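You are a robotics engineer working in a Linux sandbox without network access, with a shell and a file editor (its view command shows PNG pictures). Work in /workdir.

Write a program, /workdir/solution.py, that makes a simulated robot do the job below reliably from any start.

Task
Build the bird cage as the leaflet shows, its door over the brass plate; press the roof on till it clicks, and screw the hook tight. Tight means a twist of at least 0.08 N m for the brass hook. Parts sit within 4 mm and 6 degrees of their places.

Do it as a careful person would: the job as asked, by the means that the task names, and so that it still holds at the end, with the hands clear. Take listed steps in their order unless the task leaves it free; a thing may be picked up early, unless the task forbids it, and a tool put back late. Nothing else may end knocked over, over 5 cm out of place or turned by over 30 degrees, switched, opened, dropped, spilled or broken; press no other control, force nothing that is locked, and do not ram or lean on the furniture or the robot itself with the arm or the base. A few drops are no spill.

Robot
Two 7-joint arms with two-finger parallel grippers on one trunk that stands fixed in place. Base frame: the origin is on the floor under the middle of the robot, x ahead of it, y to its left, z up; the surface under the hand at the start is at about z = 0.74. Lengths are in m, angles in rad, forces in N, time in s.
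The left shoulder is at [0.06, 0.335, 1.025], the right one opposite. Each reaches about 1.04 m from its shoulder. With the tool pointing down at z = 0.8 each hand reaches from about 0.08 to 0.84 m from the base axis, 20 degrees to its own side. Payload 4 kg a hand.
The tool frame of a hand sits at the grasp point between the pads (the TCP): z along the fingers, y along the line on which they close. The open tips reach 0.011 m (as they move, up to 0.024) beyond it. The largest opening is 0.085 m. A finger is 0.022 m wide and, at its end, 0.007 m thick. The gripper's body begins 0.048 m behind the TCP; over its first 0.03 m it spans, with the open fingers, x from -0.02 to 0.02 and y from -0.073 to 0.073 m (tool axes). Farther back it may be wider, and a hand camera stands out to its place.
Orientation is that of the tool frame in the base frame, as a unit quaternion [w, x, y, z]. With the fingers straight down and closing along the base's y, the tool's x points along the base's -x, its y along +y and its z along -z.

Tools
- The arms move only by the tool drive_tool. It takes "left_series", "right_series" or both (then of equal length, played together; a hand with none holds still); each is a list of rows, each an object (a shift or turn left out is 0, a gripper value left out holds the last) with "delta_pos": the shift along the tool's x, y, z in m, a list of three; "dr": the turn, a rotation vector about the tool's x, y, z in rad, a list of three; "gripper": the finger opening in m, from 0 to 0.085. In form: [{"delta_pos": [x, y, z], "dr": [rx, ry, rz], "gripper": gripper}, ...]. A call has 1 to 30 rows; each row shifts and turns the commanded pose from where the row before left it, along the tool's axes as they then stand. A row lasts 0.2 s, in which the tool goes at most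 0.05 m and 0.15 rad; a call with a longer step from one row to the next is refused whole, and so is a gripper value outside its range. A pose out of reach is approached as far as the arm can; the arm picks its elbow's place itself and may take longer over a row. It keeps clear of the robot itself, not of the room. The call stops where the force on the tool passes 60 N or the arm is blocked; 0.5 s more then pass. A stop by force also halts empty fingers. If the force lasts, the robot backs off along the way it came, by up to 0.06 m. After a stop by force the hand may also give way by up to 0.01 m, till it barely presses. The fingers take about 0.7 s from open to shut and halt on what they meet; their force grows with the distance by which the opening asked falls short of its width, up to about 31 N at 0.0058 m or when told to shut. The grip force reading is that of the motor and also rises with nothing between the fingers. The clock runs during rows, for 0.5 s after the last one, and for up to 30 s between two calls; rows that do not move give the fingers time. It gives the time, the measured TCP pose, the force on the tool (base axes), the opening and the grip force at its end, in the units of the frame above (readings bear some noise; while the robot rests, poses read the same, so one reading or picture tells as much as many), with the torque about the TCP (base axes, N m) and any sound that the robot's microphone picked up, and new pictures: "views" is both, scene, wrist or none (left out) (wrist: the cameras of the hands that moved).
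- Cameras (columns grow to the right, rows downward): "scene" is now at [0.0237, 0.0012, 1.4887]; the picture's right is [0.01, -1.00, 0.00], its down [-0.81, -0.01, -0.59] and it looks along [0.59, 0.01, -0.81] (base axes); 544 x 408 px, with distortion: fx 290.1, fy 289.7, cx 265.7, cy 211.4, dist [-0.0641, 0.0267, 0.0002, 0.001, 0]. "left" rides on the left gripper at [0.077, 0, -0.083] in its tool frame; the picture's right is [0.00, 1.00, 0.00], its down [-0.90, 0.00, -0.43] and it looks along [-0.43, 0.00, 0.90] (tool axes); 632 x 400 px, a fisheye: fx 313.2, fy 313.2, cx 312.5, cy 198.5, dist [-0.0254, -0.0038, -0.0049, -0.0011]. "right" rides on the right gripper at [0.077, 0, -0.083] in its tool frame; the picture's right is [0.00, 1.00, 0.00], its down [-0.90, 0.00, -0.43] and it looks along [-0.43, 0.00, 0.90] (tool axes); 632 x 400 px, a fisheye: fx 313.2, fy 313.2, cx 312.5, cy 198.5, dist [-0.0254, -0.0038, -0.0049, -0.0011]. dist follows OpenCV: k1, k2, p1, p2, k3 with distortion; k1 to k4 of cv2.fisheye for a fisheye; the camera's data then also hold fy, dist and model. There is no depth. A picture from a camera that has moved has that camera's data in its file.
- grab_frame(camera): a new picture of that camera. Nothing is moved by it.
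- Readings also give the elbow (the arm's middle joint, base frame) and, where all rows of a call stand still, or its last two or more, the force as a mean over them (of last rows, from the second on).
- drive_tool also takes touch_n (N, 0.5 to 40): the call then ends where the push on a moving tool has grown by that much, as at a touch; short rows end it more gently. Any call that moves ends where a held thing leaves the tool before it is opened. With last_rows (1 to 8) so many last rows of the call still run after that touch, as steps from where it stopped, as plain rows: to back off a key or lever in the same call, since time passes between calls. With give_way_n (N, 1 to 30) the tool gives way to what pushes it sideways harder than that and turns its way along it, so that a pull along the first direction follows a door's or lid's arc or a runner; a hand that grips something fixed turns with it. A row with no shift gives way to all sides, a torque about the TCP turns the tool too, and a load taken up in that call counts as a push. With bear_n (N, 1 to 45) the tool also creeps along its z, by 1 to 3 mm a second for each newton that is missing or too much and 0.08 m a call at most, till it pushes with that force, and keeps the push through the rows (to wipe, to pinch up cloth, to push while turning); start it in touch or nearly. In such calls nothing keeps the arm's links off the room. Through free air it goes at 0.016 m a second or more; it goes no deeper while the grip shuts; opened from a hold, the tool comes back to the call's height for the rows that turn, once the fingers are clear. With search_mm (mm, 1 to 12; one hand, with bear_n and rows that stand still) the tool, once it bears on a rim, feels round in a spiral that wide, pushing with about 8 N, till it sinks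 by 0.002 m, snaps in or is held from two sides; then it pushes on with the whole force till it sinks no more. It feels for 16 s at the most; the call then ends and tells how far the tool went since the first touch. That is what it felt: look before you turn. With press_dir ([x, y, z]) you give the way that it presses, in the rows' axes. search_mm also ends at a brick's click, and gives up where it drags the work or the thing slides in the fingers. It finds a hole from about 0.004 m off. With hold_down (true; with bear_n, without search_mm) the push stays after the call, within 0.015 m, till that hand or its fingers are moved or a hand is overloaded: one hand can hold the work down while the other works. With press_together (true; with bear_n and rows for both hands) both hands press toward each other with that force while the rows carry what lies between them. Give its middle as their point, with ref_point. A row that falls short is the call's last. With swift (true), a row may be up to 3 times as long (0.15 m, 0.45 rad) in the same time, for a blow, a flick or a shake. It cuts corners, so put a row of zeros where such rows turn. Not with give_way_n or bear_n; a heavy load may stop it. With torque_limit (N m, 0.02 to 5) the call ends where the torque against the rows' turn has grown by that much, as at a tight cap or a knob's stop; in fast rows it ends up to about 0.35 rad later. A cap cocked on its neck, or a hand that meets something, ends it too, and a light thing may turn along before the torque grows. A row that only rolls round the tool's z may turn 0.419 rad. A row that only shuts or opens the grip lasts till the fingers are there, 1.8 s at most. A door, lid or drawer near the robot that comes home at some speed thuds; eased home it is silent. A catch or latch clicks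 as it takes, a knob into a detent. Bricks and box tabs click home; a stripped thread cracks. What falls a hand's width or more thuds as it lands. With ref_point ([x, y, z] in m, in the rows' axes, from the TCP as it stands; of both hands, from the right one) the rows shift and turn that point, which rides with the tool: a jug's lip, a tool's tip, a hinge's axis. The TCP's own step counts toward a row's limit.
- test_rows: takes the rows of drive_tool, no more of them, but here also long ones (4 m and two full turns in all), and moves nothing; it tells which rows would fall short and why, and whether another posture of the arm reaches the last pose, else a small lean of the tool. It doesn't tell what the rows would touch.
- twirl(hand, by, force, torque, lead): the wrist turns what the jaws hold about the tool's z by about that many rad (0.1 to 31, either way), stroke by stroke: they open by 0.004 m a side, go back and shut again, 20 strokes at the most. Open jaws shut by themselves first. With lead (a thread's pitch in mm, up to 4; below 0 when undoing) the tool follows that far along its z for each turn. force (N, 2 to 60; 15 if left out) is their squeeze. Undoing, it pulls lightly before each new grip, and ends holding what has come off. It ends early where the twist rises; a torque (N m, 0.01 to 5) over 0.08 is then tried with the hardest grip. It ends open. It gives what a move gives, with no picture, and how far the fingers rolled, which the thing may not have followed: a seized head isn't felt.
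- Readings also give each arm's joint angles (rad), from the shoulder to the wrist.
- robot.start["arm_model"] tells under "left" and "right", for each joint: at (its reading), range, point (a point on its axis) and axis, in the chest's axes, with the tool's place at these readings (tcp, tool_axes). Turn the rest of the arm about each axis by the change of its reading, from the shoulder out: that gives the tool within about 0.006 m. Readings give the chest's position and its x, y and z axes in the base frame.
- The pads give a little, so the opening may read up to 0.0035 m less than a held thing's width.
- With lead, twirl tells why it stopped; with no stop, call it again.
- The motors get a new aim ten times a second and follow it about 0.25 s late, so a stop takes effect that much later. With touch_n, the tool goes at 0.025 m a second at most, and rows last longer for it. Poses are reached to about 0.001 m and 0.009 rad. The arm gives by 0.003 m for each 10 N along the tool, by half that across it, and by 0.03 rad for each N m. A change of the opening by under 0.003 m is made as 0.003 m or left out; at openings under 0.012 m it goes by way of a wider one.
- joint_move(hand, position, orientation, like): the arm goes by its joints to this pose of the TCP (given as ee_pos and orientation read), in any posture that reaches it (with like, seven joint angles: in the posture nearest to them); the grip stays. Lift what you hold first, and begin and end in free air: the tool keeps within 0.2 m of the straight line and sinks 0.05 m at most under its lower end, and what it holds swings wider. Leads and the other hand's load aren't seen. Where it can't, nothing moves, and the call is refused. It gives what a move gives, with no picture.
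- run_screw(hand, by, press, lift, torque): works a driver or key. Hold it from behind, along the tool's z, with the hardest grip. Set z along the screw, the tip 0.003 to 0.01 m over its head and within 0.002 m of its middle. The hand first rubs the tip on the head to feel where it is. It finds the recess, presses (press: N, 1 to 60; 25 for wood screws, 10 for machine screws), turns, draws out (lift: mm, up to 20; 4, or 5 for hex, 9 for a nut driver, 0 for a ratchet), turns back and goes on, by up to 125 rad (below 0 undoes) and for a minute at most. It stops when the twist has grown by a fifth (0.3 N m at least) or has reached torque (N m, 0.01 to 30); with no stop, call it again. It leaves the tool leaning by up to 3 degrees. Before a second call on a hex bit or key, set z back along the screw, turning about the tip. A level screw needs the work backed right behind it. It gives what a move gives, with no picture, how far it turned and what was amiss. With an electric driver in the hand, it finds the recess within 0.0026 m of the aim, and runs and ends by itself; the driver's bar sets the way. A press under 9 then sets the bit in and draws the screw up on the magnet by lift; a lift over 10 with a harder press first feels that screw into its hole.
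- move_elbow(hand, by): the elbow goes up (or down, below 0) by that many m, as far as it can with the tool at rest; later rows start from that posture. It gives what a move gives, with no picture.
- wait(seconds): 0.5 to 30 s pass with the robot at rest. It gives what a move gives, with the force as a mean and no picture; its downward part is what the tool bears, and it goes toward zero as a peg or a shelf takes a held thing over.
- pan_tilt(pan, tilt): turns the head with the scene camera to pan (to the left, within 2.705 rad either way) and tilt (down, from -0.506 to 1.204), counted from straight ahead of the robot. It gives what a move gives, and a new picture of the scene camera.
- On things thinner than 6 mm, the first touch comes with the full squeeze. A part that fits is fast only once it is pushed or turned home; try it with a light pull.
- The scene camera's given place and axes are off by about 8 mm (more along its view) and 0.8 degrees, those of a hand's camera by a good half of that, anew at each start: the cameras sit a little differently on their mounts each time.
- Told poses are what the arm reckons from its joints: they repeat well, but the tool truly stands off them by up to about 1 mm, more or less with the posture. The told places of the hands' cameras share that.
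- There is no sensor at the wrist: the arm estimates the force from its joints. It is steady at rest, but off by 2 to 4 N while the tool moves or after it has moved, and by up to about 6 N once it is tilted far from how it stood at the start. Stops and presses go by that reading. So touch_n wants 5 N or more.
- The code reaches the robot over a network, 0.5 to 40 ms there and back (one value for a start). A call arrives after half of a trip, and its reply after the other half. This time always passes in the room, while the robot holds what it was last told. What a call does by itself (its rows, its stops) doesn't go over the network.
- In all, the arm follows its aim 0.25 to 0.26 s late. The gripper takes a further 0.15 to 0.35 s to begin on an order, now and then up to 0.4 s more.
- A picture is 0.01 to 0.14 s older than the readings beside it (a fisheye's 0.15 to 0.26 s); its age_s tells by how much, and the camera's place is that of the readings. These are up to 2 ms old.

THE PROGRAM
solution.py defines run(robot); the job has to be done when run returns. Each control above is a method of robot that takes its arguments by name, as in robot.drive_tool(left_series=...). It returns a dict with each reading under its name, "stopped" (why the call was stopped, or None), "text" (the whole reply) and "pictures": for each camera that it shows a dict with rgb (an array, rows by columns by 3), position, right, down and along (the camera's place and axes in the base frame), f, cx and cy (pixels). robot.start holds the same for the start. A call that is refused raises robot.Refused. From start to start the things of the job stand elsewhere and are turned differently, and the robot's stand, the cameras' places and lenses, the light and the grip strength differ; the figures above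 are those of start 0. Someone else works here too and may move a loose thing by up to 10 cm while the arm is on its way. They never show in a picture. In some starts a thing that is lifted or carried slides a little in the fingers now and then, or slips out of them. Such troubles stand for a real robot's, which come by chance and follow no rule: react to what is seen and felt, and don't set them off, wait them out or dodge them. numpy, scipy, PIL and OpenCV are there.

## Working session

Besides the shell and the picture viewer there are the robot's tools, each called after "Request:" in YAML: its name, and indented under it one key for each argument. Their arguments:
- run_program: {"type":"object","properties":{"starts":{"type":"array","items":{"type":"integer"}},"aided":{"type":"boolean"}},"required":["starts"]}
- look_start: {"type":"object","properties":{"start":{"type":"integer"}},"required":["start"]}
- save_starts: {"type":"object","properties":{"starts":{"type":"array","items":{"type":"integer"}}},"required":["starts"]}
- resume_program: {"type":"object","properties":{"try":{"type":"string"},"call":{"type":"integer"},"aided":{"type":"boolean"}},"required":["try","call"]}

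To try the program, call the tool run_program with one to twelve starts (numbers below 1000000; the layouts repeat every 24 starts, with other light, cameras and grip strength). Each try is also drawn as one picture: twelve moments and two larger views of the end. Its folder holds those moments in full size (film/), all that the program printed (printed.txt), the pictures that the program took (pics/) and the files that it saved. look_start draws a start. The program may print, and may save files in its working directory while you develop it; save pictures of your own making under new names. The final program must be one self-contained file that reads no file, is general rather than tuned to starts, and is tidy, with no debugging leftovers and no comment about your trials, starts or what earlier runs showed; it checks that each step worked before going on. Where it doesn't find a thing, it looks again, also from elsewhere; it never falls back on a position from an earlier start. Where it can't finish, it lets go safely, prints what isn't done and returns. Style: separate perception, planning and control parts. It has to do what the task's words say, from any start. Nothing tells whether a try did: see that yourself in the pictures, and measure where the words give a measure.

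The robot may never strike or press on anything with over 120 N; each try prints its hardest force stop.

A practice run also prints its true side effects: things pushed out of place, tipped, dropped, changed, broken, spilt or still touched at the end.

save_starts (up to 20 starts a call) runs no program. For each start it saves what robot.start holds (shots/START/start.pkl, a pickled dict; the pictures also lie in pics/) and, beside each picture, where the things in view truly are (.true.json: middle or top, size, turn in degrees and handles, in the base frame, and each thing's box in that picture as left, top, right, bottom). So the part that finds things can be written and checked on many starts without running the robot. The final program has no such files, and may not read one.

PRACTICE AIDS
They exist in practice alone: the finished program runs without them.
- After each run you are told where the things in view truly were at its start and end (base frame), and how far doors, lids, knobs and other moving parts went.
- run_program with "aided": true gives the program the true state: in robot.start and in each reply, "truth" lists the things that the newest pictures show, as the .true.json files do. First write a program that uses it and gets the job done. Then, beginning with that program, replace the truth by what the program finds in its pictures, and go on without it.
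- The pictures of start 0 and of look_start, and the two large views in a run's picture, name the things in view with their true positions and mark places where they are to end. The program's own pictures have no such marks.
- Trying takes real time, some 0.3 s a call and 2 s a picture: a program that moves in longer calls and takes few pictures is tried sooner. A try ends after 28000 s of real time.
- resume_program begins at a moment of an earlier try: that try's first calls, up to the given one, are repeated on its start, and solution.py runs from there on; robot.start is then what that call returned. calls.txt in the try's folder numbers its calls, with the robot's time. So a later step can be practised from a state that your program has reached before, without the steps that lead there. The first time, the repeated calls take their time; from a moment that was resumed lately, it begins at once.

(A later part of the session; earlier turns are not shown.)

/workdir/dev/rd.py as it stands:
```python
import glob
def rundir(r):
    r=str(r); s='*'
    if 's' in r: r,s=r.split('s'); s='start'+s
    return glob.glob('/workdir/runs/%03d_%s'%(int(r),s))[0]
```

```bash
cd /workdir && cat src/70_crew.py src/75_handling.py
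```

```text
# ======================================================================================
# Control: both arms at the table
# ======================================================================================

# Rounds of places (x, y on the hand's own side, camera's elevation and distance) from which the table is searched.
OVERVIEWS = [[(0.52, 0.28, 85, 0.40), (0.70, 0.25, 78, 0.44)],
             [(0.52, 0.13, 85, 0.42), (0.58, 0.38, 88, 0.42)],
             [(0.46, 0.22, 90, 0.38), (0.64, 0.16, 75, 0.42)]]
# Azimuth, elevation and roll of the views of the frame on which the left camera is calibrated.
FRAME_VIEWS = [(-10, 55, 180), (-75, 55, 135), (-35, 65, 0)]


class Crew:
    """The two arms and what they have seen."""

    def __init__(self, robot):
        self.rig = Rig(robot)
        self.arms = {side: Arm(self.rig, side) for side in SIGN}
        self.scene = Scene()

    def other(self, arm):
        return self.arms["left" if arm.side == "right" else "right"]

    def arm_for(self, thing):
        return self.arms["left" if thing.pose[1, 3] > self.scene.frame.pose[1, 3] else "right"]

    def clear_hands(self):
        """Lifts both hands and brings in one that stands over or beyond the railing."""
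        for arm in self.arms.values():
            if abs(arm.aim[1, 3]) > 0.45:
                arm.move(at_height(shift(x=0.25 - arm.aim[0, 3]) @ arm.aim, 1.2))
                if arm.aim[2, 3] < 1.17 or arm.move(shift(y=0.36 * SIGN[arm.side] - arm.aim[1, 3]) @ arm.aim):
                    raise Trouble(f"the {arm.side} hand cannot pass over the railing")
            elif arm.aim[2, 3] < 1.08:
                arm.move(at_height(arm.aim, 1.08))

    def rise(self, arm):
        """Takes an empty hand out of a tight spot and above all that stands on the table."""
        if arm.way_back is not None:
            arm.move(arm.way_back, 0.015)
            arm.way_back = None
        top = max(thing.pose[2, 3] + thing.shape.high[2] for thing in self.scene.scenery())
        height = np.clip(top + 0.09, TRAVEL_Z, TRAVEL_Z + 0.09)
        if arm.aim[2, 3] < TRAVEL_Z - 5 * MM:
            arm.move(lofted(arm.side, arm.aim))
        if arm.aim[2, 3] < height - 0.02:
            arm.move(drawn_in(arm.side, at_height(arm.aim, height)))

    def park(self, *arms):
        for arm in arms or sorted(self.arms.values(), key=lambda arm: arm.way_back is None):
            rest = shift(0.33, 0.38 * SIGN[arm.side], 1.14) @ turn("x", 180)
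            if gap(arm.aim, rest)[0] > 0.01:
                self.rise(arm)
                arm.travel(rest)

    def take_view(self, arm, target, wish, loads, passing, hovering):
        """Brings a hand's camera to look at target. Returns the arc that it can look from; it may be empty."""
        self.rise(arm)
        views = plan_views(arm.side, target, wish, self.scene.things + loads, passing, hovering)
        for way, arc, joints in itertools.islice(views, 8):
            try:
                arm.travel(way[0], joints)
            except Trouble:
                continue
            arm.way_back = way[1]
            arm.follow(path_through(way + arc[:1]), opening=Arm.WIDE)
            return arc
        return []

    def tour(self, views):
        """Takes pictures with each hand in turn; views gives the poses for a side's sign."""
        pictures = []
        self.park()
        for arm in self.arms.values():
            arm.grip(Arm.WIDE)
            for view in views(SIGN[arm.side]):
                arm.travel(lofted(arm.side, view))
                pictures.append(arm.look())
            self.park(arm)
        return pictures

    def overviews(self):
        """Yields pictures of the table, each time with more of them."""
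        pictures = []
        for spots in OVERVIEWS:
            pictures += self.tour(lambda sign: [viewpoint((x, sign * y, TABLE_Z + 0.02), 0, elevation, distance)
                                                for x, y, elevation, distance in spots])
            yield pictures

    def survey(self):
        """Finds the frame, calibrates the hand cameras on it and finds all else."""
        scene = self.scene
        for pictures in self.overviews():
            scene.calibrate_on_pads(pictures)
            if not scene.find(scene.frame, pictures):
                continue
            middle = scene.frame.pose[:3, 3] + (0, 0, 0.08)
            views = self.tour(lambda sign: [viewpoint(middle, sign * azimuth, elevation, 0.36, sign * roll)
                                            for azimuth, elevation, roll in FRAME_VIEWS])
            scene.face_plate(pictures + views)
            if not scene.calibrate_on_frame(views):
                raise Trouble("the cameras could not be calibrated on the frame")
            if scene.take_stock(pictures):
                self.look_around(scene.things)
            return
        raise Trouble("the cage frame is not found")

    def look_around(self, wanted):
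        """Finds everything anew, looking from more places till the wanted things are seen."""
        for pictures in self.overviews():
            missing = [thing.name for thing in self.scene.take_stock(pictures) if thing in wanted]
            if not missing:
                return
        raise Trouble("not found: " + ", ".join(missing))

    def locate(self, arm, thing, play):
        if not self.scene.relocate(thing, [arm.look()], play):
            raise Trouble(f"the {thing.name} is not where it was")

    def grasp(self, arm, part, grips, grip, joints):
        """Closes the fingers on a part, looking at it twice on the way."""
        def tool():
            return levelled(part.pose) @ grip

        self.park(self.other(arm))
        self.rise(arm)
        arm.travel(lofted(arm.side, tool()), joints)
        arm.grip(grips.opening)
        self.locate(arm, part, ROUGH)
        arm.move(raised(tool() @ shift(z=-BACK_OFF), 0.01))
        self.locate(arm, part, FINE)
        arm.way_back = tool() @ shift(z=-BACK_OFF)
        if arm.move(arm.way_back) or arm.move(tool(), 0.005, touch_n=9):
            raise Trouble(f"the hand met something on its way to the {part.name}")
        if abs(arm.grip(0) - grips.width) > min(2.5 * MM, grips.width / 2):
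            arm.grip(grips.opening)
            raise Trouble(f"the fingers did not close on the {part.name}")
        part.pose = levelled(part.pose)
        arm.way_back = None
        arm.carry(part)

    @staticmethod
    def let_go(arm, opening):
        arm.grip(opening)
        arm.move(arm.aim @ shift(z=-BACK_OFF), 0.01)


# ======================================================================================
# Control: one part's way into the cage
# ======================================================================================

# seat: gives the part's goal; entry: how far above it the part first meets what receives it;
# receivers: the parts that it goes into, with their play; slip: its play in the fingers (tool axes);
# view: from where the other hand watches;
# standoff: how far beside its seat, along the seat's y, it comes down to its entry.
Step = namedtuple("Step", "part grips seat entry receivers slip view standoff", defaults=[0.0])


class Handling:
    """Takes one part to its seat with one hand, while the other one watches."""
    SEATED = 4 * MM     # a part that stops higher than this over its seat has not gone in
    OFFSETS = [upright(x * MM, y * MM, 0, yaw) for x, y, yaw in (
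        (0, 0, 0), (0, 0, 0), (0, 0.6, 0), (0, -0.6, 0), (1.2, 0, 0), (-1.2, 0, 0),
        (0, 1.2, 0), (0, -1.2, 0), (0, 0, 0.4), (0, 0, -0.4), (0, 1.8, 0), (0, -1.8, 0))]

    def __init__(self, crew, step):
        self.crew, self.scene, self.step, self.part = crew, crew.scene, step, step.part
        nearer = crew.arm_for(step.part)
        for self.arm in (nearer, crew.other(nearer)):
            self.plan = plan_transfer(self.arm.side, step.part, step.seat(), step.grips, self.scene.things)
            if self.plan:
                break
        else:
            raise Trouble(f"there is no way to take the {step.part.name} to its place")
        self.helper = crew.other(self.arm)
        self.lookout = []   # the helper's arc of views
        self.height = carry_height(step.part.shape, step.seat())
        self.trail = []     # the part's poses on its way out of its holder
        self.anchors = {thing: inverse(self.scene.frame.pose) @ thing.pose for thing in step.receivers}

    def goal(self, above=0.0, beside=0.0):
        return raised(self.step.seat() @ shift(y=beside) @ self.plan.goal_turn, above)

    @property
    def over_goal(self):
        return at_height(self.goal(beside=self.step.standoff), self.height)

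    @property
    def above_seat(self):
        return self.part.pose[2, 3] - self.goal()[2, 3]

    def run(self):
        self.crew.grasp(self.arm, self.part, self.step.grips, self.plan.start_turn @ self.plan.grip, self.plan.joints)
        holder, origin = self.scene.company(self.part)[0], self.part.pose
        self.scene.put_in(self.part, self.part)
        try:
            self.lift()
            self.carry_over()
            self.insert()
        except Trouble:
            self.scene.put_in(self.part, holder)
            if self.arm.load:
                self.put_back()
            self.part.pose = origin
            raise
        self.scene.put_in(self.part, self.scene.frame)
        self.finish()

    def lift(self):
        self.part.pose = self.part.pose @ self.plan.start_turn
        self.arm.carry(self.part)
        low, free, high = way_out(self.arm.side, self.part.pose, self.plan.grip, self.height)
        self.trail = [pose @ inverse(self.plan.grip) for pose in (low, free, high)]
        if self.arm.follow(line_path(low, free, 0.01) + line_path(free, high, 0.025)):
            raise Trouble(f"the {self.part.name} could not be lifted")
        self.sight(against_cage=False)

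    def watch(self, hover, passing=()):
        """Brings the other hand's camera up to the seat, clear of the working arm and its load at these poses."""
        stops = [*passing, hover]
        elbows = posture(self.arm.side, stops).elbow
        if elbows is None:
            elbows = [self.arm.reading("elbow")] * len(stops)
        bodies = [body(self.arm.side, pose, elbow) for pose, elbow in zip(stops, elbows)]
        loads = [Thing("load", self.part.shape, pose @ self.arm.hold) for pose in stops if self.arm.load]
        target = self.goal(self.step.entry + 0.02)[:3, 3]
        self.lookout = self.crew.take_view(self.helper, target, self.step.view, loads, bodies, bodies[-1])

    def carry_over(self):
        arm, grip = self.arm, self.plan.grip
        way = line_path(arm.aim, self.over_goal @ grip, 0.03, 6, self.plan.long_way)
        self.watch(self.goal(self.step.entry) @ grip, way[len(way) // 2::3] + [way[-1], self.goal() @ grip])
        if arm.bring(self.over_goal, 0.03, 6, self.plan.long_way):
            raise Trouble(f"the {self.part.name} could not be carried to the cage")
        self.align(lambda: self.over_goal, 3 * MM)
        if arm.sink(self.goal(self.step.entry + 0.016)[2, 3], 0.005, 9):
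            raise Trouble(f"the {self.part.name} met something on its way down")

    def sight(self, against_cage=True):
        """Finds how the part sits in the fingers and, over the cage, how it stands to that."""
        pictures, hands = [self.arm.look()] + self.helper.look_along(self.lookout), [self.arm.hand]
        if against_cage and not self.scene.refit_cage(pictures, hands):
            raise Trouble("the cage is not where it was")
        for thing, place in self.anchors.items():
            thing.pose = self.scene.frame.pose @ place
        if not self.scene.sight(self.part, self.arm.pose, self.step.slip, pictures, hands,
                                self.step.receivers if against_cage else None):
            raise Trouble(f"the {self.part.name} is not seen in the hand")
        self.arm.carry(self.part)

    def align(self, place, tolerance):
        """Looks and moves the part to place(), till none of its corners has had far to go."""
        corners = np.array([self.part.shape.low, self.part.shape.high])
        for _ in range(3):
            self.sight()
            misses = np.linalg.norm(apply(self.part.pose, corners) - apply(place(), corners), axis=1)
            self.arm.bring(place(), 0.003, 1.0, touch_n=9)
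            if misses.max() < tolerance:
                return

    def insert(self):
        hover = self.step.entry + 0.005
        for offset in self.OFFSETS:
            self.align(lambda: self.goal(hover) @ offset, 3 * MM)
            if self.lower(self.goal()[2, 3], self.step.entry):
                return
            self.arm.move(raised(self.arm.aim, max(hover - self.above_seat, 3 * MM)), 0.005)
        raise Trouble(f"the {self.part.name} does not go in")

    def enter(self, z):
        """Lowers the part gently into its opening. Returns whether it went in without a touch."""
        return not self.arm.sink(z, 0.0015, 6)

    def lower(self, floor, entry):
        """Lowers the part through an opening that is entry above floor. Returns whether it came down."""
        if self.enter(floor + max(entry - 0.008, -0.002)):
            if self.part.pose[2, 3] < floor + 0.01 or not self.arm.sink(floor + 0.005, 0.005, 10):
                self.arm.sink(floor - 0.003, 0.0015, 6)
        return self.part.pose[2, 3] < floor + self.SEATED

    def put_back(self):
        """Takes the part back to where it stood, and lets go of it there."""
        arm, (low, free, high) = self.arm, self.trail
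        if np.linalg.norm((self.part.pose - low)[:2, 3]) > 0.01:
            arm.move(raised(arm.aim, max(high[2, 3] - self.part.pose[2, 3], 0)), 0.01)
            arm.bring(high, 0.03, 6, self.plan.long_way and gap(self.part.pose, high)[1] > 60)
        arm.bring(free, 0.025)
        self.lower(low[2, 3], free[2, 3] - low[2, 3])
        self.crew.let_go(arm, self.step.grips.width + 0.008)

    def finish(self):
        self.crew.let_go(self.arm, self.step.grips.width + 0.008)
        self.check(self.part, self.goal)

    def check(self, thing, place):
        """Looks whether a thing that has been let go stands at place()."""
        pictures, hands = [self.arm.look()] + self.helper.look_along(self.lookout[:1]), [self.arm.hand]
        self.scene.refit_cage(pictures, hands)
        if not self.scene.sight(thing, thing.pose, spread(2, 2, 2, 1.5, 1.5, 1.5), pictures, hands, {}):
            raise Trouble(f"the {thing.name} is not seen in its place")
        distance, degrees = gap(thing.pose, place())
        if distance > 4 * MM or degrees > 6:
            raise Trouble(f"the {thing.name} is {distance / MM:.0f} mm and {degrees:.0f} degrees off its place")


class PegHandling(Handling):
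    """Also feels for the opening when a round part lands on its rim."""
    PRESS = 4

    def enter(self, z):
        if not super().enter(z) and self.above_seat > 1.2 * MM:
            self.arm.feel(self.PRESS, 3)
        return True


class RoofHandling(Handling):
    """Also presses the roof on till it clicks."""
    SEATED = 6 * MM
    HARDEST_PRESS = 48

    def finish(self):
        arm, clicks = self.arm, self.crew.rig.clicks
        touch, idle = arm.aim, arm.push
        for _ in range(16):
            stopped = arm.move(raised(arm.aim, -1.5 * MM))
            if stopped or self.crew.rig.clicks > clicks or arm.push - idle > self.HARDEST_PRESS:
                break
        arm.move(at_height(arm.aim, min(touch[2, 3], arm.pose[2, 3])), 0.003)
        super().finish()
        if self.crew.rig.clicks == clicks:
            raise Trouble("the roof did not click")


class HookHandling(PegHandling):
    """Also screws the hook down from the top of the thread, which is its seat."""
    SEATED = 2.7 * MM
    PRESS = 8
    TORQUE = 0.18

    def finish(self):
        arm = self.arm
        arm.grip(self.step.grips.opening)
        arm.move(levelled(self.part.pose) @ self.plan.grip, 0.002, 1.0)
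        self.crew.park(self.helper)
        tight = False
        for _ in range(10):
            turned, stopped = arm.twirl(15, self.TORQUE, THREAD_PITCH / MM)
            tight = stopped and turned < 1
            if tight or arm.opening < self.step.grips.width:
                break
        self.crew.let_go(arm, Arm.WIDE)
        self.watch(arm.aim)
        self.part.shape, self.part.pose = COLLAR, self.goal(-THREAD)
        self.check(self.part, lambda: self.goal(-THREAD))
        if not tight:
            raise Trouble("the hook did not come tight")
```

```bash
cd /workdir && cat src/80_job.py dev/debug.py dev/res.py dev/mkres.py dev/lib.py
```

```text
# ======================================================================================
# Control: the job
# ======================================================================================

FLAT_SLIP = spread(3, 0.8, 3, 0.8, 2.5, 0.8)
ROUND_SLIP = spread(3, 0.8, 3, 1.2, 3, 1.2)
IN_GROOVES = spread(0.7, 0.4, 0.3, 0.15, 0.1, 0.15)


def leaflet(scene):
    """The steps in the leaflet's order."""
    frame = scene.frame

    def grille_step(part, facing):
        view = View(-12, 28, 0.26, -50) if facing % 180 else View(-75, 35, 0.26, 50)
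        return Step(part, GRILLE_GRIPS, lambda: grille_seat(frame.pose, facing), POST_TOP - SILL, {}, FLAT_SLIP, view)

    def cup_step(part, side):
        return Step(part, CUP_GRIPS, lambda: scene.back.pose @ shift(*(RING * (side, 1, 1) + (0, 1, -9.5)) * MM),
                    0.010, {scene.back: IN_GROOVES}, ROUND_SLIP, View(-45, 50, 0.24), 0.006)

    return [
        Step(scene.pan, PAN_GRIPS, lambda: frame.pose @ shift(z=RECESS), SILL - RECESS, {},
             spread(3, 1, 3, 2, 2, 0.5), View(-45, 55, 0.32)),
        grille_step(scene.sides[0], 90), grille_step(scene.sides[1], -90), grille_step(scene.back, 180),
        cup_step(scene.cups[0], 1), cup_step(scene.cups[1], -1),
        Step(scene.perch, PERCH_GRIPS, lambda: frame.pose @ turn("z", 90) @ shift(z=SILL + 0.076), 0.014,
             {side: IN_GROOVES for side in scene.sides}, spread(3, 0.8, 2, 0.2, 2.5, 0.5), View(-15, 40, 0.26)),
        grille_step(scene.front, 0),
        Step(scene.door, DOOR_GRIPS, lambda: scene.front.pose @ shift(0, -0.0063, 0.016), 0.053,
             {scene.front: IN_GROOVES}, ROUND_SLIP, View(-60, 35, 0.2), -0.012),
        Step(scene.roof, ROOF_GRIPS, lambda: frame.pose @ shift(z=POST_TOP), PIN_TOP - POST_TOP, {},
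             spread(3, 1, 3, 1.5, 2.5, 2), View(-45, 35, 0.3)),
        Step(scene.hook, HOOK_GRIPS, lambda: scene.roof.pose @ shift(z=HUB_TOP + THREAD), STUD_TOP - HUB_TOP - THREAD,
             {scene.roof: spread(0.7, 0.7, 0.5, 0.2, 0.2, 0.3)}, spread(3, 0.8, 2, 1.5, 2.5, 4), View(-40, 15, 0.19)),
    ]


class Job:
    """Works through the leaflet, looking round and trying again when a step goes wrong."""
    TRIES = 4

    def __init__(self, robot):
        self.crew = Crew(robot)
        self.scene = self.crew.scene
        self.steps = leaflet(self.scene)    # those still to do
        self.rack_home = None

    def run(self):
        crew, scene = self.crew, self.scene
        crew.clear_hands()
        self.persist(crew.survey)
        while self.steps:
            step = self.steps[0]
            self.persist(lambda: self.install(step), step.part)
            self.steps.pop(0)
            print(f"The {step.part.name} is in place.")
            if step.part is scene.back:
                self.persist(self.return_rack, scene.rack)
        crew.park()

    def persist(self, action, subject=None):
        for tries_left in reversed(range(self.TRIES)):
            try:
                return action()
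            except Trouble as trouble:
                print(f"Trouble: {trouble}.")
                fastened = subject in (self.scene.roof, self.scene.hook) and self.scene.frame in self.scene.company(subject)
                if fastened or not tries_left:
                    raise
            if subject:
                self.crew.look_around([subject, self.scene.frame])

    def install(self, step):
        scene = self.scene
        if step.part is not scene.front and step.part in scene.holders[scene.rack]:
            self.fetch_rack(step)
        kind = {CUP: PegHandling, ROOF: RoofHandling, HOOK: HookHandling}.get(step.part.shape, Handling)
        kind(self.crew, step).run()

    def fetch_rack(self, step):
        """Moves the rack if this grille is out of easy reach; if it can, so that the next ones are in reach too."""
        scene, side = self.scene, self.crew.arm_for(self.scene.rack).side
        plan = plan_transfer(side, step.part, step.seat(), step.grips, scene.things)
        if plan is None or plan.cost > 18:
            seats = [(later.part, later.seat()) for later in self.steps
                     if later.part in scene.holders[scene.rack] and later.part is not scene.front]
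            others = scene.scenery(scene.company(scene.rack) + [scene.table])
            for count in range(len(seats), 0, -1):
                if self.drag_rack(reach_price(side, scene.rack, dict(seats[:count]), others)):
                    break

    def return_rack(self):
        if self.rack_home is None:
            return
        for _ in range(3):
            distance, degrees = gap(self.scene.rack.pose, self.rack_home)
            if (distance < 0.02 and degrees < 12) or not self.drag_rack(home_price(self.rack_home)):
                break
        distance, degrees = gap(self.scene.rack.pose, self.rack_home)
        if distance > 0.045 or degrees > 27:
            print("Not done: the grille rack is not back where it stood.")

    def drag_rack(self, price):
        """Draws the rack by its front grille to the place that price likes best. Returns whether there is one."""
        crew, scene = self.crew, self.scene
        rack, front, arm = scene.rack, scene.front, crew.arm_for(scene.rack)
        riders = scene.company(rack)
        stops = plan_drag(arm.side, rack, front, scene.scenery(riders + [scene.table]), price)
        if stops is None:
            return False
        grip, joints = plan_handle_grip(arm.side, stops, inverse(rack.pose) @ levelled(front.pose))
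        crew.grasp(arm, front, GRILLE_GRIPS, grip, joints)
        if self.rack_home is None:
            self.rack_home = rack.pose
        group = Group(riders, rack.pose)
        hold = inverse(rack.pose) @ arm.aim
        arm.follow([pose @ hold for pose in path_through([rack.pose] + stops[1:], 0.008, 2.5)])
        group.pose = at_height(levelled(arm.pose @ inverse(hold)), TABLE_Z)
        group.commit()
        crew.let_go(arm, GRILLE_GRIPS.width + 0.008)
        crew.rise(arm)
        crew.locate(arm, rack, ROUGH)
        return True

    def give_up(self):
        """Sets down what is still held, takes the hands away and tells what is left."""
        print("Not done: " + (", ".join(step.part.name for step in self.steps) or "parking the hands") + ".")
        for arm in self.crew.arms.values():
            with contextlib.suppress(Trouble):
                if arm.load:
                    arm.sink(TABLE_Z, 0.005, 6)
                    self.crew.let_go(arm, min(arm.opening + 0.01, Arm.WIDE))
            with contextlib.suppress(Trouble):
                self.crew.park(arm)


def run(robot):
    job = Job(robot)
    try:
        job.run()
    except Trouble:
        job.give_up()
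    else:
        print("The cage is built, the roof has clicked and the hook is tight.")


# ---------------------------------------------------------------- development only
import pickle, time, sys, traceback
np.set_printoptions(suppress=True, precision=2, linewidth=200)
_log = open('log.txt', 'w')
def log(*a): print(*a, file=_log, flush=True)
def mmdeg(T): return untwist(T) / spread(1, 1, 1, 1, 1, 1)
def xyzyaw(T): return 'None' if T is None else '(%.4f %.4f %.4f y%.2f t%.2f)' % (*T[:3, 3], yaw_of(T), tilt_of(T))
_KN = {'time', 'chest position', 'chest axes', 'head pan, tilt', 'truth'}
DEV = {'calls': 0, 'pics': 0, 'truth': {}, 'tag': '', 'things': None}
_call = Rig.call
def _dev_call(self, control, **a):
    DEV['calls'] += 1
    try: r = _call(self, control, **a)
    except Trouble as e: log('   REFUSED', e, {k: np.round(v, 3) for k, v in a.items() if k in ('position', 'orientation', 'like')}); raise
    extra = [l for l in r['text'].split('\n') if l.split(':')[0] not in _KN and not l.startswith(('left_', 'right_', 'picture')) and 'joints allow' not in l]
    if control == 'grab_frame':
        cam = a['camera']; d = dict(r['pictures'][cam]); d['cam'] = cam; d['truth'] = r.get('truth'); d['tag'] = DEV['tag']
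        d['state'] = {k: v for k, v in self.readings.items() if k not in ('pictures', 'arm_model', 'truth')}
        if DEV['things']: d['things'] = {t.name: t.pose for t in DEV['things']}
        name = 'p%03d' % DEV['pics']; DEV['pics'] += 1; DEV['last'] = d
        pickle.dump(d, open(name + '.pkl', 'wb')); log('  #%d' % DEV['calls'], name, cam, DEV['tag'])
    elif control != 'wait':
        for h in ('left', 'right'):
            if a.get('hand') == h or h + '_series' in a:
                opts = {k: v for k, v in a.items() if k not in ('hand', 'position', 'orientation', 'like') and 'series' not in k}
                log('  #%d' % DEV['calls'], h[0], control[:5], len(a.get(h + '_series', [])), opts or '', r[h + '_ee_pos'], 'F', r[h + '_contact_force'], r[h + '_torque'], 'w', r[h + '_gripper_width'],
                    'q', np.array(r[h + '_joint angles']), 'ey %.2f' % r[h + '_elbow'][1], 't', r['time'])
    if extra and control != 'grab_frame': log('      >>', ' | '.join(extra)[:400])
    return r
Rig.call = _dev_call
def snap(arm, tag):
    DEV['tag'] = tag; p = arm.look(); DEV['tag'] = ''; return p
def _wrap(cls, name, before=None, after=None):
    f = getattr(cls, name)
    def g(self, *a, **k):
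        if before: before(self, *a, **k)
        t = time.process_time(); r = f(self, *a, **k)
        if after: after(self, r, time.process_time() - t, *a, **k)
        return r
    setattr(cls, name, g)
def _fit_done(fit, r, t, *a, **k):
    if DEV.get('quiet'): return
    out = []
    for item, six in zip(fit.free, (fit.state * fit.scale).reshape(-1, 6)):
        if not isinstance(item, Picture): out.append('%s %s' % (item.name, np.round(six / spread(1, 1, 1, 1, 1, 1), 1)))
    sup = ' '.join('%s:' % th.name + '/'.join('%.2f' % fit.support(th, p) for p in fit.pictures) for th in fit.targets)
    log('     FIT', sup, '|', ' '.join(out), 'n', sum(len(t.points) for t in fit.traces))
    ims = []
    for P in fit.pictures:
        im = P.data['rgb']; im = np.clip(im * min(2.0, 110 / np.median(im)), 0, 255).astype(np.uint8); im = cv2.resize(im, None, fx=2, fy=2, interpolation=cv2.INTER_CUBIC)
        for tr, f in zip(fit.traces, fit.found):
            if tr.picture is P:
                for p, ok in zip((P.project(apply(tr.thing.pose, tr.points))[0] + .5) * 2 - .5, f): cv2.circle(im, (int(p[0] * 16), int(p[1] * 16)), 16, (0, 255, 0) if ok else (255, 0, 0), -1, cv2.LINE_AA, 4)
        ims.append(im[::-1, ::-1] if P.data['down'][2] > 0 else im)
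    DEV['fits'] = DEV.get('fits', 0) + 1
    if len({i.shape for i in ims}) == 1: cv2.imwrite('f%03d_p%03d.jpg' % (DEV['fits'], DEV['pics'] - 1), np.vstack(ims)[:, :, ::-1])
_wrap(Fit, 'refine', after=_fit_done)
for _n in ('run', 'lift', 'carry_over', 'insert', 'put_back', 'check'):
    _wrap(Handling, _n, before=lambda self, *a, _n=_n, **k: (log('==', _n, self.part.name, '%s cost %.1f' % (self.arm.side, self.plan.cost) if _n == 'run' else ''), DEV.update(tag=_n + ' ' + self.part.name)))
_wrap(Job, 'install', before=lambda self, step: dump(self))
_wrap(Job, 'drag_rack', before=lambda self, *a: (log('== drag', xyzyaw(self.scene.rack.pose)), DEV.update(tag='drag')), after=lambda self, r, t, *a: log('     DRAGGED', r, xyzyaw(self.scene.rack.pose)))
_wrap(Crew, 'look_around', before=lambda self, *a: (log('== look_around'), DEV.update(tag='around')))
_wrap(Scene, 'find', before=lambda *a: DEV.update(quiet=True), after=lambda self, r, t, thing, pics: (DEV.update(quiet=False), log('     FIND', thing.name, len(r), xyzyaw(thing.pose), '%.1fs' % t)))
_wrap(Arm, 'bring', before=lambda self, place, step, *a, **k: log('     BRING', np.round(mmdeg(inverse(place) @ self.load.pose), 2)) if step < 0.01 else 0)
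_wrap(Handling, 'sight', after=lambda self, r, t, *a, **k: log('     HOLD', np.round(mmdeg(self.arm.hold @ self.plan.grip), 1), '%.1fs' % t))
_wrap(Handling, 'lower', after=lambda self, r, t, *a, **k: log('     LOWERED', r, np.round(mmdeg(inverse(self.goal()) @ self.part.pose), 2)))
_wrap(Handling, 'check', after=lambda self, r, t, thing, place: log('     CHECK', thing.name, np.round(mmdeg(inverse(place()) @ thing.pose), 2), xyzyaw(thing.pose)))
_wrap(Job, '__init__', after=lambda self, r, t, robot: DEV.update(things=self.scene.things))
def _trouble(self, *a): Exception.__init__(self, *a); log('TROUBLE', *a, '#%d' % DEV['calls'])
Trouble.__init__ = _trouble
def dump(job):
    s = job.scene
    st = {'poses': {t.name: t.pose for t in s.things}, 'holders': {h.name: [p.name for p in ps] for h, ps in s.holders.items()}, 'cams': {k: a.camera.pose for k, a in job.crew.arms.items()},
          'back': {k: a.way_back for k, a in job.crew.arms.items()}, 'rack_home': job.rack_home, 'left': len(job.steps)}
    pickle.dump(st, open('state_%03d.pkl' % DEV['calls'], 'wb'))
def restore(job, st):
    s = job.scene; by = {t.name: t for t in s.things}; A = lambda p: None if p is None else np.array(p)
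    for n, p in st['poses'].items(): by[n].pose = A(p)
    s.holders = {by[h]: [by[p] for p in ps] for h, ps in st['holders'].items()}
    for k, p in st['cams'].items(): job.crew.arms[k].camera.pose = A(p); job.crew.arms[k].way_back = A(st['back'][k])
    job.rack_home = A(st['rack_home']); job.steps = job.steps[len(job.steps) - st['left']:]
_run0 = Job.run
def _resumed(self):
    restore(self, ST); self.crew.clear_hands = lambda: None; self.crew.survey = lambda: None; _run0(self)
Job.run = _resumed
"""mkres.py run call -> dev/_st.py with ST = state"""
import sys,glob,pickle,numpy as np
from rd import rundir
st=pickle.load(open(rundir(sys.argv[1])+'/state_%03d.pkl'%int(sys.argv[2]),'rb'))
def c(x):
    if isinstance(x,dict): return {k:c(v) for k,v in x.items()}
    if isinstance(x,np.ndarray): return x.tolist()
    return x
open('/workdir/dev/_st.py','w').write('ST = '+repr(c(st))+'\n')
import glob,pickle,sys,os
for _f in sorted(glob.glob('/workdir/src/*.py')): exec(compile(open(_f).read(),_f,'exec'))
np.set_printoptions(suppress=True,precision=2,linewidth=170)
def load(p): return pickle.load(open(p,'rb'))
def path(p):
    if p.endswith('.pkl'): return p
    r,n=p.split('/'); r,st=(r.split('s')+['*'])[:2]; return glob.glob(f'/workdir/runs/{int(r):03d}_start{st}/{n}.pkl')[0]
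def pic(p,cams):
    d=load(path(p)); h=d['cam']; P=Picture(d,cams[h],d['state'].get(h+'_gripper_width')); P.name=p; return P
def save(p,im): cv2.imwrite(p,np.ascontiguousarray(im[:,:,::-1]))
def sheet(ims,n=3,p='/workdir/pics/v.png'):
    H=max(i.shape[0] for i in ims);W=max(i.shape[1] for i in ims)
    ims=[np.pad(i,((0,H-i.shape[0]+2),(0,W-i.shape[1]+2),(0,0))) for i in ims]
    while len(ims)%n: ims.append(ims[0]*0)
    save(p,np.vstack([np.hstack(ims[i:i+n]) for i in range(0,len(ims),n)]))
def overlay(fit,P,s=2,crop=None,size=None,only=None):
    tr=[(t,f) for t,f in zip(fit.traces,fit.found) if t.picture is P]
    im=P.data['rgb']; g=min(2.0,110/np.median(im)); im=np.clip(im*g,0,255).astype(np.uint8)
    x0=y0=0
    if crop:
        px=np.vstack([t.pixels for t,f in tr if only is None or t.thing in only] or [np.array([[0,0],[631,399]])]); lo=np.maximum(px.min(0)-12,0).astype(int); hi=(px.max(0)+12).astype(int)
        x0,y0=lo; im=im[y0:hi[1],x0:hi[0]]; s=min(size/max(im.shape[:2]),6)
    im=cv2.resize(im,None,fx=s,fy=s,interpolation=cv2.INTER_CUBIC)
    for t,f in tr:
        px=(P.project(apply(t.thing.pose,t.points))[0]-(x0,y0)+0.5)*s-0.5
        for p,ok in zip(px,f): cv2.circle(im,(int(p[0]*16),int(p[1]*16)),16,(0,255,0) if ok else (255,0,0),-1,cv2.LINE_AA,4)
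    return im[::-1,::-1].copy() if P.pads is not None else im
def mmdeg(T): return untwist(T)/spread(1,1,1,1,1,1)
def grid(P,T,w,h,px=500,step=10,o2=(0,0),plane='xy',off=0,label='',gain=None):
    """rectified view of a plane of pose T (mm)"""
    res=w/px; U,V=np.meshgrid(o2[0]-w/2+np.arange(px)*res,o2[1]+h/2-np.arange(int(h/res))*res)
    L=np.full(U.shape+(3,),float(off)); L[...,'xyz'.index(plane[0])]=U; L[...,'xyz'.index(plane[1])]=V
    im=P.sample(P.project(apply(T,L*MM))[0]); im=np.clip(im*(gain or min(2.5,120/np.median(im))),0,255).astype(np.uint8); H=im.shape[0]
    us=np.arange(np.ceil((o2[0]-w/2)/step),(o2[0]+w/2)/step)*step; vs=np.arange(np.ceil((o2[1]-h/2)/step),(o2[1]+h/2)/step)*step
    k=max(1,int(np.ceil(30*res/step)))
    for u in us:
        X=int(round((u-o2[0]+w/2)/res))
        if round(u/step)%k==0: cv2.putText(im,'%d'%u,(X-10,H-4),0,0.36,(255,255,0),1)
        for v in vs: cv2.drawMarker(im,(X,int(round((h/2-(v-o2[1]))/res))),(0,255,255),cv2.MARKER_CROSS,4,1)
    for v in vs: cv2.putText(im,'%d'%v,(1,int(round((h/2-(v-o2[1]))/res))+4),0,0.36,(255,255,0),1)
    cv2.putText(im,label,(40,14),0,0.5,(255,255,255),1)
    return im

from scipy.spatial import cKDTree
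def dimfit(pics,items,scenery,free,fingers=False,rounds=4,widths=(2.0,1.5,1.0),sig=2.0,fixed=(),show=True):
    """items: list of (things, builder, dims dict). Fits dims with poses."""
    targets=[t for th,_,_ in items for t in th]
    fit=Fit(pics,targets,scenery,free,fingers)
    keys=[(i,k) for i,(_,_,d) in enumerate(items) for k in d if k not in fixed]
    d0={ik:items[ik[0]][2][ik[1]] for ik in keys}
    for r in range(rounds):
        for th,b,d in items:
            s=b(**d)
            for t in th: t.shape=s
        band=widths if r<rounds-2 else (1.0,0.8,0.7)
        fit._trace(math.ceil(3*band[0]))
        pert={ik:items[ik[0]][1](**{**items[ik[0]][2],ik[1]:items[ik[0]][2][ik[1]]+1e-5}) for ik in keys}
        JD=[]
        for tr in fit.traces:
            J=np.zeros((len(tr.points),len(keys)))
            if tr.thing in targets:
                eye=apply(inverse(tr.thing.pose),tr.picture.view[:3,3]); E=tr.thing.shape.edges(eye)[0]
                idx=cKDTree(E).query(tr.points)[1]; g=tr.linearise()[2]@tr.thing.pose[:3,:3]
                for j,ik in enumerate(keys):
                    if tr.thing in items[ik[0]][0]:
                        E2=pert[ik].edges(eye)[0]
                        if len(E2)!=len(E): continue
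                        J[:,j]=(((E2-E)[idx]/1e-5)*g).sum(1)
            JD.append(J)
        JD=np.vstack(JD)*sig
        ev=np.vstack([t.evidence for t in fit.traces]); pl=np.vstack([t.places for t in fit.traces])
        x0=np.array([(items[i][2][k]-d0[i,k])/sig for i,k in keys]); x=x0.copy(); n=len(fit.state)
        for w in np.repeat(band,2):
            off,rows=fit._linearise(); off=off+JD@(x-x0); A=np.c_[rows,JD]
            ms=pl-off[:,None]; W=ev*np.exp(-0.5*(ms/w)**2); best=np.arange(len(A)),W.argmax(1); m,wt=ms[best],W[best]
            H=A.T@(A*wt[:,None])+np.eye(A.shape[1]); st=np.r_[fit.state,x]; st=st+np.linalg.solve(H,A.T@(wt*m)-st)
            fit._set(st[:n]); x=st[n:]
        for (i,k),v in zip(keys,x): items[i][2][k]=d0[i,k]+v*sig
    sd=np.sqrt(np.diag(np.linalg.inv(H)))[n:]*sig
    for th,b,d in items:
        s=b(**d)
        for t in th: t.shape=s
    if show: print(' '.join(f'{k}={items[i][2][k]:.1f}({s:.1f})' for (i,k),s in zip(keys,sd)),' rms',np.sqrt((wt*m*m).sum()/wt.sum()).round(2))
    return fit.refine((1.0,0.8))
def wireframe(P,things,scenery,centre,size,px=440,gain=None,draw=True,label=''):
    """a zoomed virtual pinhole view at centre (size m wide) with the model's visible edges"""
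    eye=P.view[:3,3]; z=unit(np.array(centre)-eye); x=unit(np.cross(z,UP if abs(z[2])<.97 else [1,0,0])); y=np.cross(z,x); D=np.linalg.norm(centre-eye)
    U,V=np.meshgrid(*[(np.arange(px)-px/2)*size/px]*2)
    im=P.sample(P.project(np.array(centre)+U[...,None]*x+V[...,None]*y)[0]); im=np.clip(im*(gain or min(3,115/np.median(im))),0,255).astype(np.uint8)
    for t in things if draw else []:
        s=Shape(t.shape.solids,size/MM/70); pts=apply(t.pose,s.edges(apply(inverse(t.pose),eye))[0]); r=pts-eye
        uv=np.c_[r@x,r@y]/(r@z)[:,None]*D*px/size+px/2; k=((uv>0)&(uv<px)).all(1); r,uv=r[k],uv[k]
        if not len(r): continue
        dep=first_hits(list({*scenery,t}),eye,unit(r))[0]
        for p in uv[dep>np.linalg.norm(r,axis=1)-0.0004]: cv2.circle(im,(int(p[0]*16),int(p[1]*16)),10,(0,255,255),-1,cv2.LINE_AA,4)
    cv2.putText(im,label or P.name,(4,14),0,0.45,(255,255,0),1)
    return im
def show(names,n=3,s=1.0,gain=None):
    ims=[]
    for nm in names:
        d=load(path(nm)); im=d['rgb']; g=gain or min(2.0,110/np.median(im)); im=np.clip(im*g,0,255).astype(np.uint8)
        if d['down'][2]>0: im=im[::-1,::-1]
        im=cv2.resize(im,None,fx=s,fy=s,interpolation=cv2.INTER_CUBIC); cv2.putText(im,nm+' '+d.get('tag',''),(4,14),0,0.5,(255,255,0),1); ims.append(im)
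    sheet(ims,n)
def cams0():
    cams={h:Camera(h) for h in('left','right')}
    cams['left'].pose=twist(spread(2.8,2.2,-1.8,-.48,-.54,0)); cams['right'].pose=twist(spread(-.5,-6,-2.8,-.36,.1,.32)); return cams
def toolpose(nm,h):
    s=load(path(nm))['state']; T=shift(*s[h+'_ee_pos']); T[:3,:3]=Rotation.from_quat(np.roll(s[h+'_orientation'],-1)).as_matrix(); return T
def scene_at(nm,cams=None):
    """Scene with the poses believed when the picture was taken"""
    s=Scene(); d=load(path(nm))
    for t in s.things: t.pose=d['things'][t.name]
    return s
exec(open('/workdir/dev/truth.py').read())
def by_key(s): return dict(frame=s.frame, pan=s.pan, rack=s.rack, front=s.front, side1=s.sides[0], side2=s.sides[1], back=s.back, cup1=s.cups[0], cup2=s.cups[1], perch=s.perch, pholder=s.perch_holder, door=s.door, dholder=s.door_holder, roof=s.roof, hook=s.hook)
def shot_scene(n):
    W=truth_things(shot_truth(n)); s=Scene()
    for k,t in by_key(s).items(): t.pose=W[k].pose
    return s
def shot_pic(n,h):
    st=load(f'/workdir/shots/{n}/start.pkl'); cam=Camera(h); P=Picture(st['pictures'][h],cam,st.get(h+'_gripper_width')); P.name=f's{n}{h[0]}'
    if h!='scene': Fit([P],[],[],{cam:MOUNT_ERROR},True).search(40).search(24).search(10).refine()
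    return P
def material_samples(P,s,out):
    pts=np.vstack([apply(t.pose,t.shape.cloud) for t in s.things]+[np.c_[np.random.rand(3000,2)*(.6,1.1)+(.44,-.57),np.full(3000,.74)]]); eye=P.view[:3,3]
    pts=pts+np.random.randn(*pts.shape)*.004; px,ins=P.project(pts); pts,px=pts[ins],px[ins]; r=unit(pts-eye)
    sc=s.scenery()+([Thing('h',P.pads,P.tool)] if P.pads else [])
    d,m,_=first_hits(sc,eye,r); ok=np.ones(len(r),bool); a=unit(np.cross(r,[.3,.2,1])); b=np.cross(r,a)
    for v in(a,-a,b,-b): ok&=first_hits(sc,eye,unit(r+v*1.8/313))[1]==m
    T=P.tones(P.sample(px[None])[0])
    for k,i in MATERIAL.items():
        if (ok&(m==i)).sum()>8: out.setdefault(k,[]).append((P.name,T[ok&(m==i)]))
def cams0():
    cams={h:Camera(h) for h in('left','right')}
    for h,p in load('/workdir/dev/cams0.pkl').items(): cams[h].pose=p
    return cams
from rd import rundir
def state_scene(run,call=None):
    """Scene and cameras from the last state dump at or before call"""
    fs=sorted(glob.glob(rundir(run)+'/state_*.pkl'),key=lambda f:int(f.split('_')[-1][:-4])); fs=[f for f in fs if call is None or int(f.split('_')[-1][:-4])<=call]
    st=load(fs[-1]); s=Scene(); by={t.name:t for t in s.things}
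    def orth(p):
        if p is None: return None
        p=np.array(p); u,_,v=np.linalg.svd(p[:3,:3]); p[:3,:3]=u@v; return p
    for n,p in st['poses'].items(): by[n].pose=orth(p)
    s.holders={by[h]:[by[p] for p in ps] for h,ps in st['holders'].items()}
    cams={h:Camera(h) for h in('left','right')}
    for k,p in st['cams'].items(): cams[k].pose=p
    return s,cams
def xyzyaw(T): return 'None' if T is None else '(%.4f %.4f %.4f y%.2f t%.2f)' % (*T[:3, 3], yaw_of(T), tilt_of(T))
FITS=[]
_ref=Fit.refine
def _r(self,*a,**k):
    r=_ref(self,*a,**k); FITS.append(self); self.poses={t:t.pose for t in self.targets}
    if VERBOSE: print('  FIT',' '.join('%s %s:'%(t.name,xyzyaw(t.pose))+'/'.join('%.2f'%self.support(t,p) for p in self.pictures) for t in self.targets),'n',sum(len(t.points) for t in self.traces))
    return r
Fit.refine=_r; VERBOSE=False
def fitpics(fit,**k):
    for t,p in fit.poses.items(): t.pose=p
    return [overlay(fit,P,**k) for P in fit.pictures]
```

```bash
cd /workdir && cat dev/lg.sh dev/sum.sh; grep -n "#9[0-9] \|#10[0-9] \|#11[0-9] \|TROUBLE\|>>" runs/033_start10/log.txt | cut -c1-220 | tail -50; ls runs/033_start10 runs/033_start10/film | head -80
```

```text
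#!/bin/bash
# lg.sh RUN[sSTART] [from-pattern] [width]: compact log
r=${1%%s*}; s='*'; [[ $1 == *s* ]] && s=start${1##*s}
f=$(ls -d /workdir/runs/$(printf %03d $r)_$s)/log.txt
sed -E 's/ q \[[^]]*\]//; s/ +/ /g' $f | awk -v p="$2" 'p==""||s||$0~p{s=1;print}' | grep -v ' p[0-9][0-9][0-9] ' | cut -c1-${3:-170}
#!/bin/bash
# sum.sh RUN: key lines for each start
for d in $(ls -d /workdir/runs/$(printf %03d $1)_* | sort -V); do echo "=== $(basename $d)"; grep -E "${2:-TROUBLE|== run|CHECK|LOWERED F|DRAGGED|REFUSED|heard|Traceback}" $d/log.txt | sed -E 's/ +/ /g' | cut -c1-${3:-150}; done
113:  #90 l drive 1  [0.717, 0.2473, 1.03] F [0.3, 1.3, -0.7] [0.03, 0.1, 0.04] w 0.0301 q [-0.18  0.91 -0.26  0.63 -0.32  1.57  1.48] ey 0.40 t 261.1
114:  #92 p021 left run first side grille
121:  #93 l drive 3  [0.7157, 0.2685, 0.9508] F [0.2, 1.6, 0.9] [0.17, 0.08, 0.03] w 0.0301 q [-0.23  0.94 -0.23  0.83 -0.35  1.38  1.61] ey 0.41 t 264.7
122:  #95 p022 left run first side grille
129:  #96 l drive 1  [0.7157, 0.2672, 0.9413] F [-1.2, 2.3, 0.2] [-0.09, -0.15, 0.04] w 0.0301 q [-0.23  0.94 -0.23  0.85 -0.35  1.36  1.62] ey 0.41 t 268.2
130:  #97 l drive 9 {'touch_n': 9} [0.7182, 0.2472, 0.9058] F [-0.2, 1.5, -0.3] [-0.16, 0.02, 0.01] w 0.0301 q [-0.2   0.97 -0.23  0.91 -0.35  1.27  1.62] ey 0.40 t 270.6
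131:  #98 l drive 1  [0.7183, 0.2476, 0.9069] F [0.1, 0.9, -0.4] [-0.03, 0.06, -0.03] w 0.0061 q [-0.2   0.97 -0.23  0.9  -0.35  1.27  1.62] ey 0.41 t 271.9
133:  #99 l drive 11  [0.7055, 0.2457, 1.0654] F [-0.3, 1.3, -1.6] [-0.03, 0.04, -0.02] w 0.0 q [-0.18  0.88 -0.24  0.59 -0.34  1.64  1.45] ey 0.39 t 274.5
134:      >> stopped in row 10 (left hand): the held thing left the tool; the commanded pose is now the measured one
135:TROUBLE the first side grille slipped out of the fingers #99
137:  #100 l joint 0  [0.3296, 0.3801, 1.14] F [-0.5, -0.3, 0.4] [0.13, -0.01, 0.21] w 0.0 q [-0.16 -0.1   0.02  1.65  0.    1.59  0.18] ey 0.33 t 278.9
138:  #101 l drive 1  [0.3296, 0.38, 1.1399] F [-0.4, -0.2, 0.7] [0.13, 0.0, 0.21] w 0.0851 q [-0.16 -0.1   0.02  1.65  0.01  1.59  0.18] ey 0.33 t 280.6
139:  #102 l joint 0  [0.4609, 0.28, 1.0475] F [-0.5, 1.6, 0.3] [-0.21, -0.08, -0.07] w 0.0851 q [ 0.2  -0.09  0.    2.08  0.17  0.63 -0.3 ] ey 0.34 t 284.0
140:  #104 p023 left around
141:  #105 l joint 0  [0.5984, 0.2502, 1.0776] F [-0.7, 2.0, -0.2] [-0.05, -0.14, -0.11] w 0.0851 q [ 0.21  0.16 -0.01  1.79  0.25  0.56 -0.39] ey 0.32 t 286.7
142:  #107 p024 left around
143:  #108 l joint 0  [0.3301, 0.3797, 1.1404] F [-1.1, -0.2, 0.4] [0.19, 0.0, -0.02] w 0.0851 q [-0.14 -0.1   0.04  1.65  0.01  1.59  0.17] ey 0.33 t 291.4
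144:  #109 r drive 1  [0.33, -0.38, 1.1403] F [0.0, 1.0, -1.3] [-0.11, -0.04, 0.01] w 0.0851 q [-0.11 -0.1   0.07  1.65  0.01  1.59  0.18] ey -0.33 t 292.1
145:  #110 r joint 0  [0.461, -0.2803, 1.0473] F [0.0, -0.9, -1.4] [0.09, -0.02, 0.22] w 0.0851 q [ 0.13 -0.09 -0.06  2.08  0.16  0.63 -0.3 ] ey -0.34 t 295.6
146:  #112 p025 right around
147:  #113 r joint 0  [0.5977, -0.2495, 1.0773] F [-1.8, 0.2, -1.9] [-0.05, -0.24, 0.07] w 0.0851 q [ 0.16  0.16 -0.07  1.79  0.28  0.57 -0.42] ey -0.32 t 298.1
148:  #115 p026 right around
149:  #116 r joint 0  [0.33, -0.38, 1.1395] F [0.8, 1.2, 0.1] [-0.15, 0.2, 0.01] w 0.0851 q [-0.08 -0.1   0.1   1.65  0.01  1.59  0.17] ey -0.33 t 302.8
157:  #117 l drive 1  [0.3303, 0.3797, 1.1403] F [-0.3, 0.0, 1.3] [0.07, 0.1, 0.13] w 0.0851 q [-0.13 -0.1   0.04  1.65  0.01  1.59  0.17] ey 0.33 t 333.6
158:  #118 l joint 0  [0.4586, 0.1296, 1.068] F [0.1, 1.6, -0.9] [0.02, -0.08, -0.2] w 0.0851 q [ 0.65  0.05 -0.04  1.88  0.45  0.84 -0.93] ey 0.32 t 337.5
195:TROUBLE not found: first side grille #148
runs/033_start10:
calls.txt
f001_p003.jpg
f002_p003.jpg
f003_p009.jpg
f004_p009.jpg
f005_p009.jpg
f006_p010.jpg
f007_p011.jpg
f008_p012.jpg
f009_p014.jpg
f010_p014.jpg
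f011_p016.jpg
f012_p016.jpg
f013_p018.jpg
f014_p018.jpg
f015_p018.jpg
f016_p018.jpg
f017_p020.jpg
f018_p020.jpg
f019_p020.jpg
f020_p020.jpg
f021_p021.jpg
f022_p021.jpg
f023_p021.jpg
f024_p021.jpg
f025_p021.jpg
f026_p021.jpg
f027_p022.jpg
f028_p022.jpg
f029_p022.jpg
f030_p022.jpg
f031_p022.jpg
f032_p022.jpg
film
film.png
log.txt
p000.pkl
p001.pkl
p002.pkl
p003.pkl
p004.pkl
p005.pkl
p006.pkl
p007.pkl
p008.pkl
p009.pkl
p010.pkl
p011.pkl
p012.pkl
p013.pkl
p014.pkl
p015.pkl
p016.pkl
p017.pkl
p018.pkl
p019.pkl
p020.pkl
p021.pkl
p022.pkl
p023.pkl
p024.pkl
p025.pkl
p026.pkl
p027.pkl
p028.pkl
p029.pkl
p030.pkl
p031.pkl
p032.pkl
p033.pkl
p034.pkl
pics
printed.txt
solution.py
state_043.pkl
state_084.pkl

runs/033_start10/film:
00_0s.png
```

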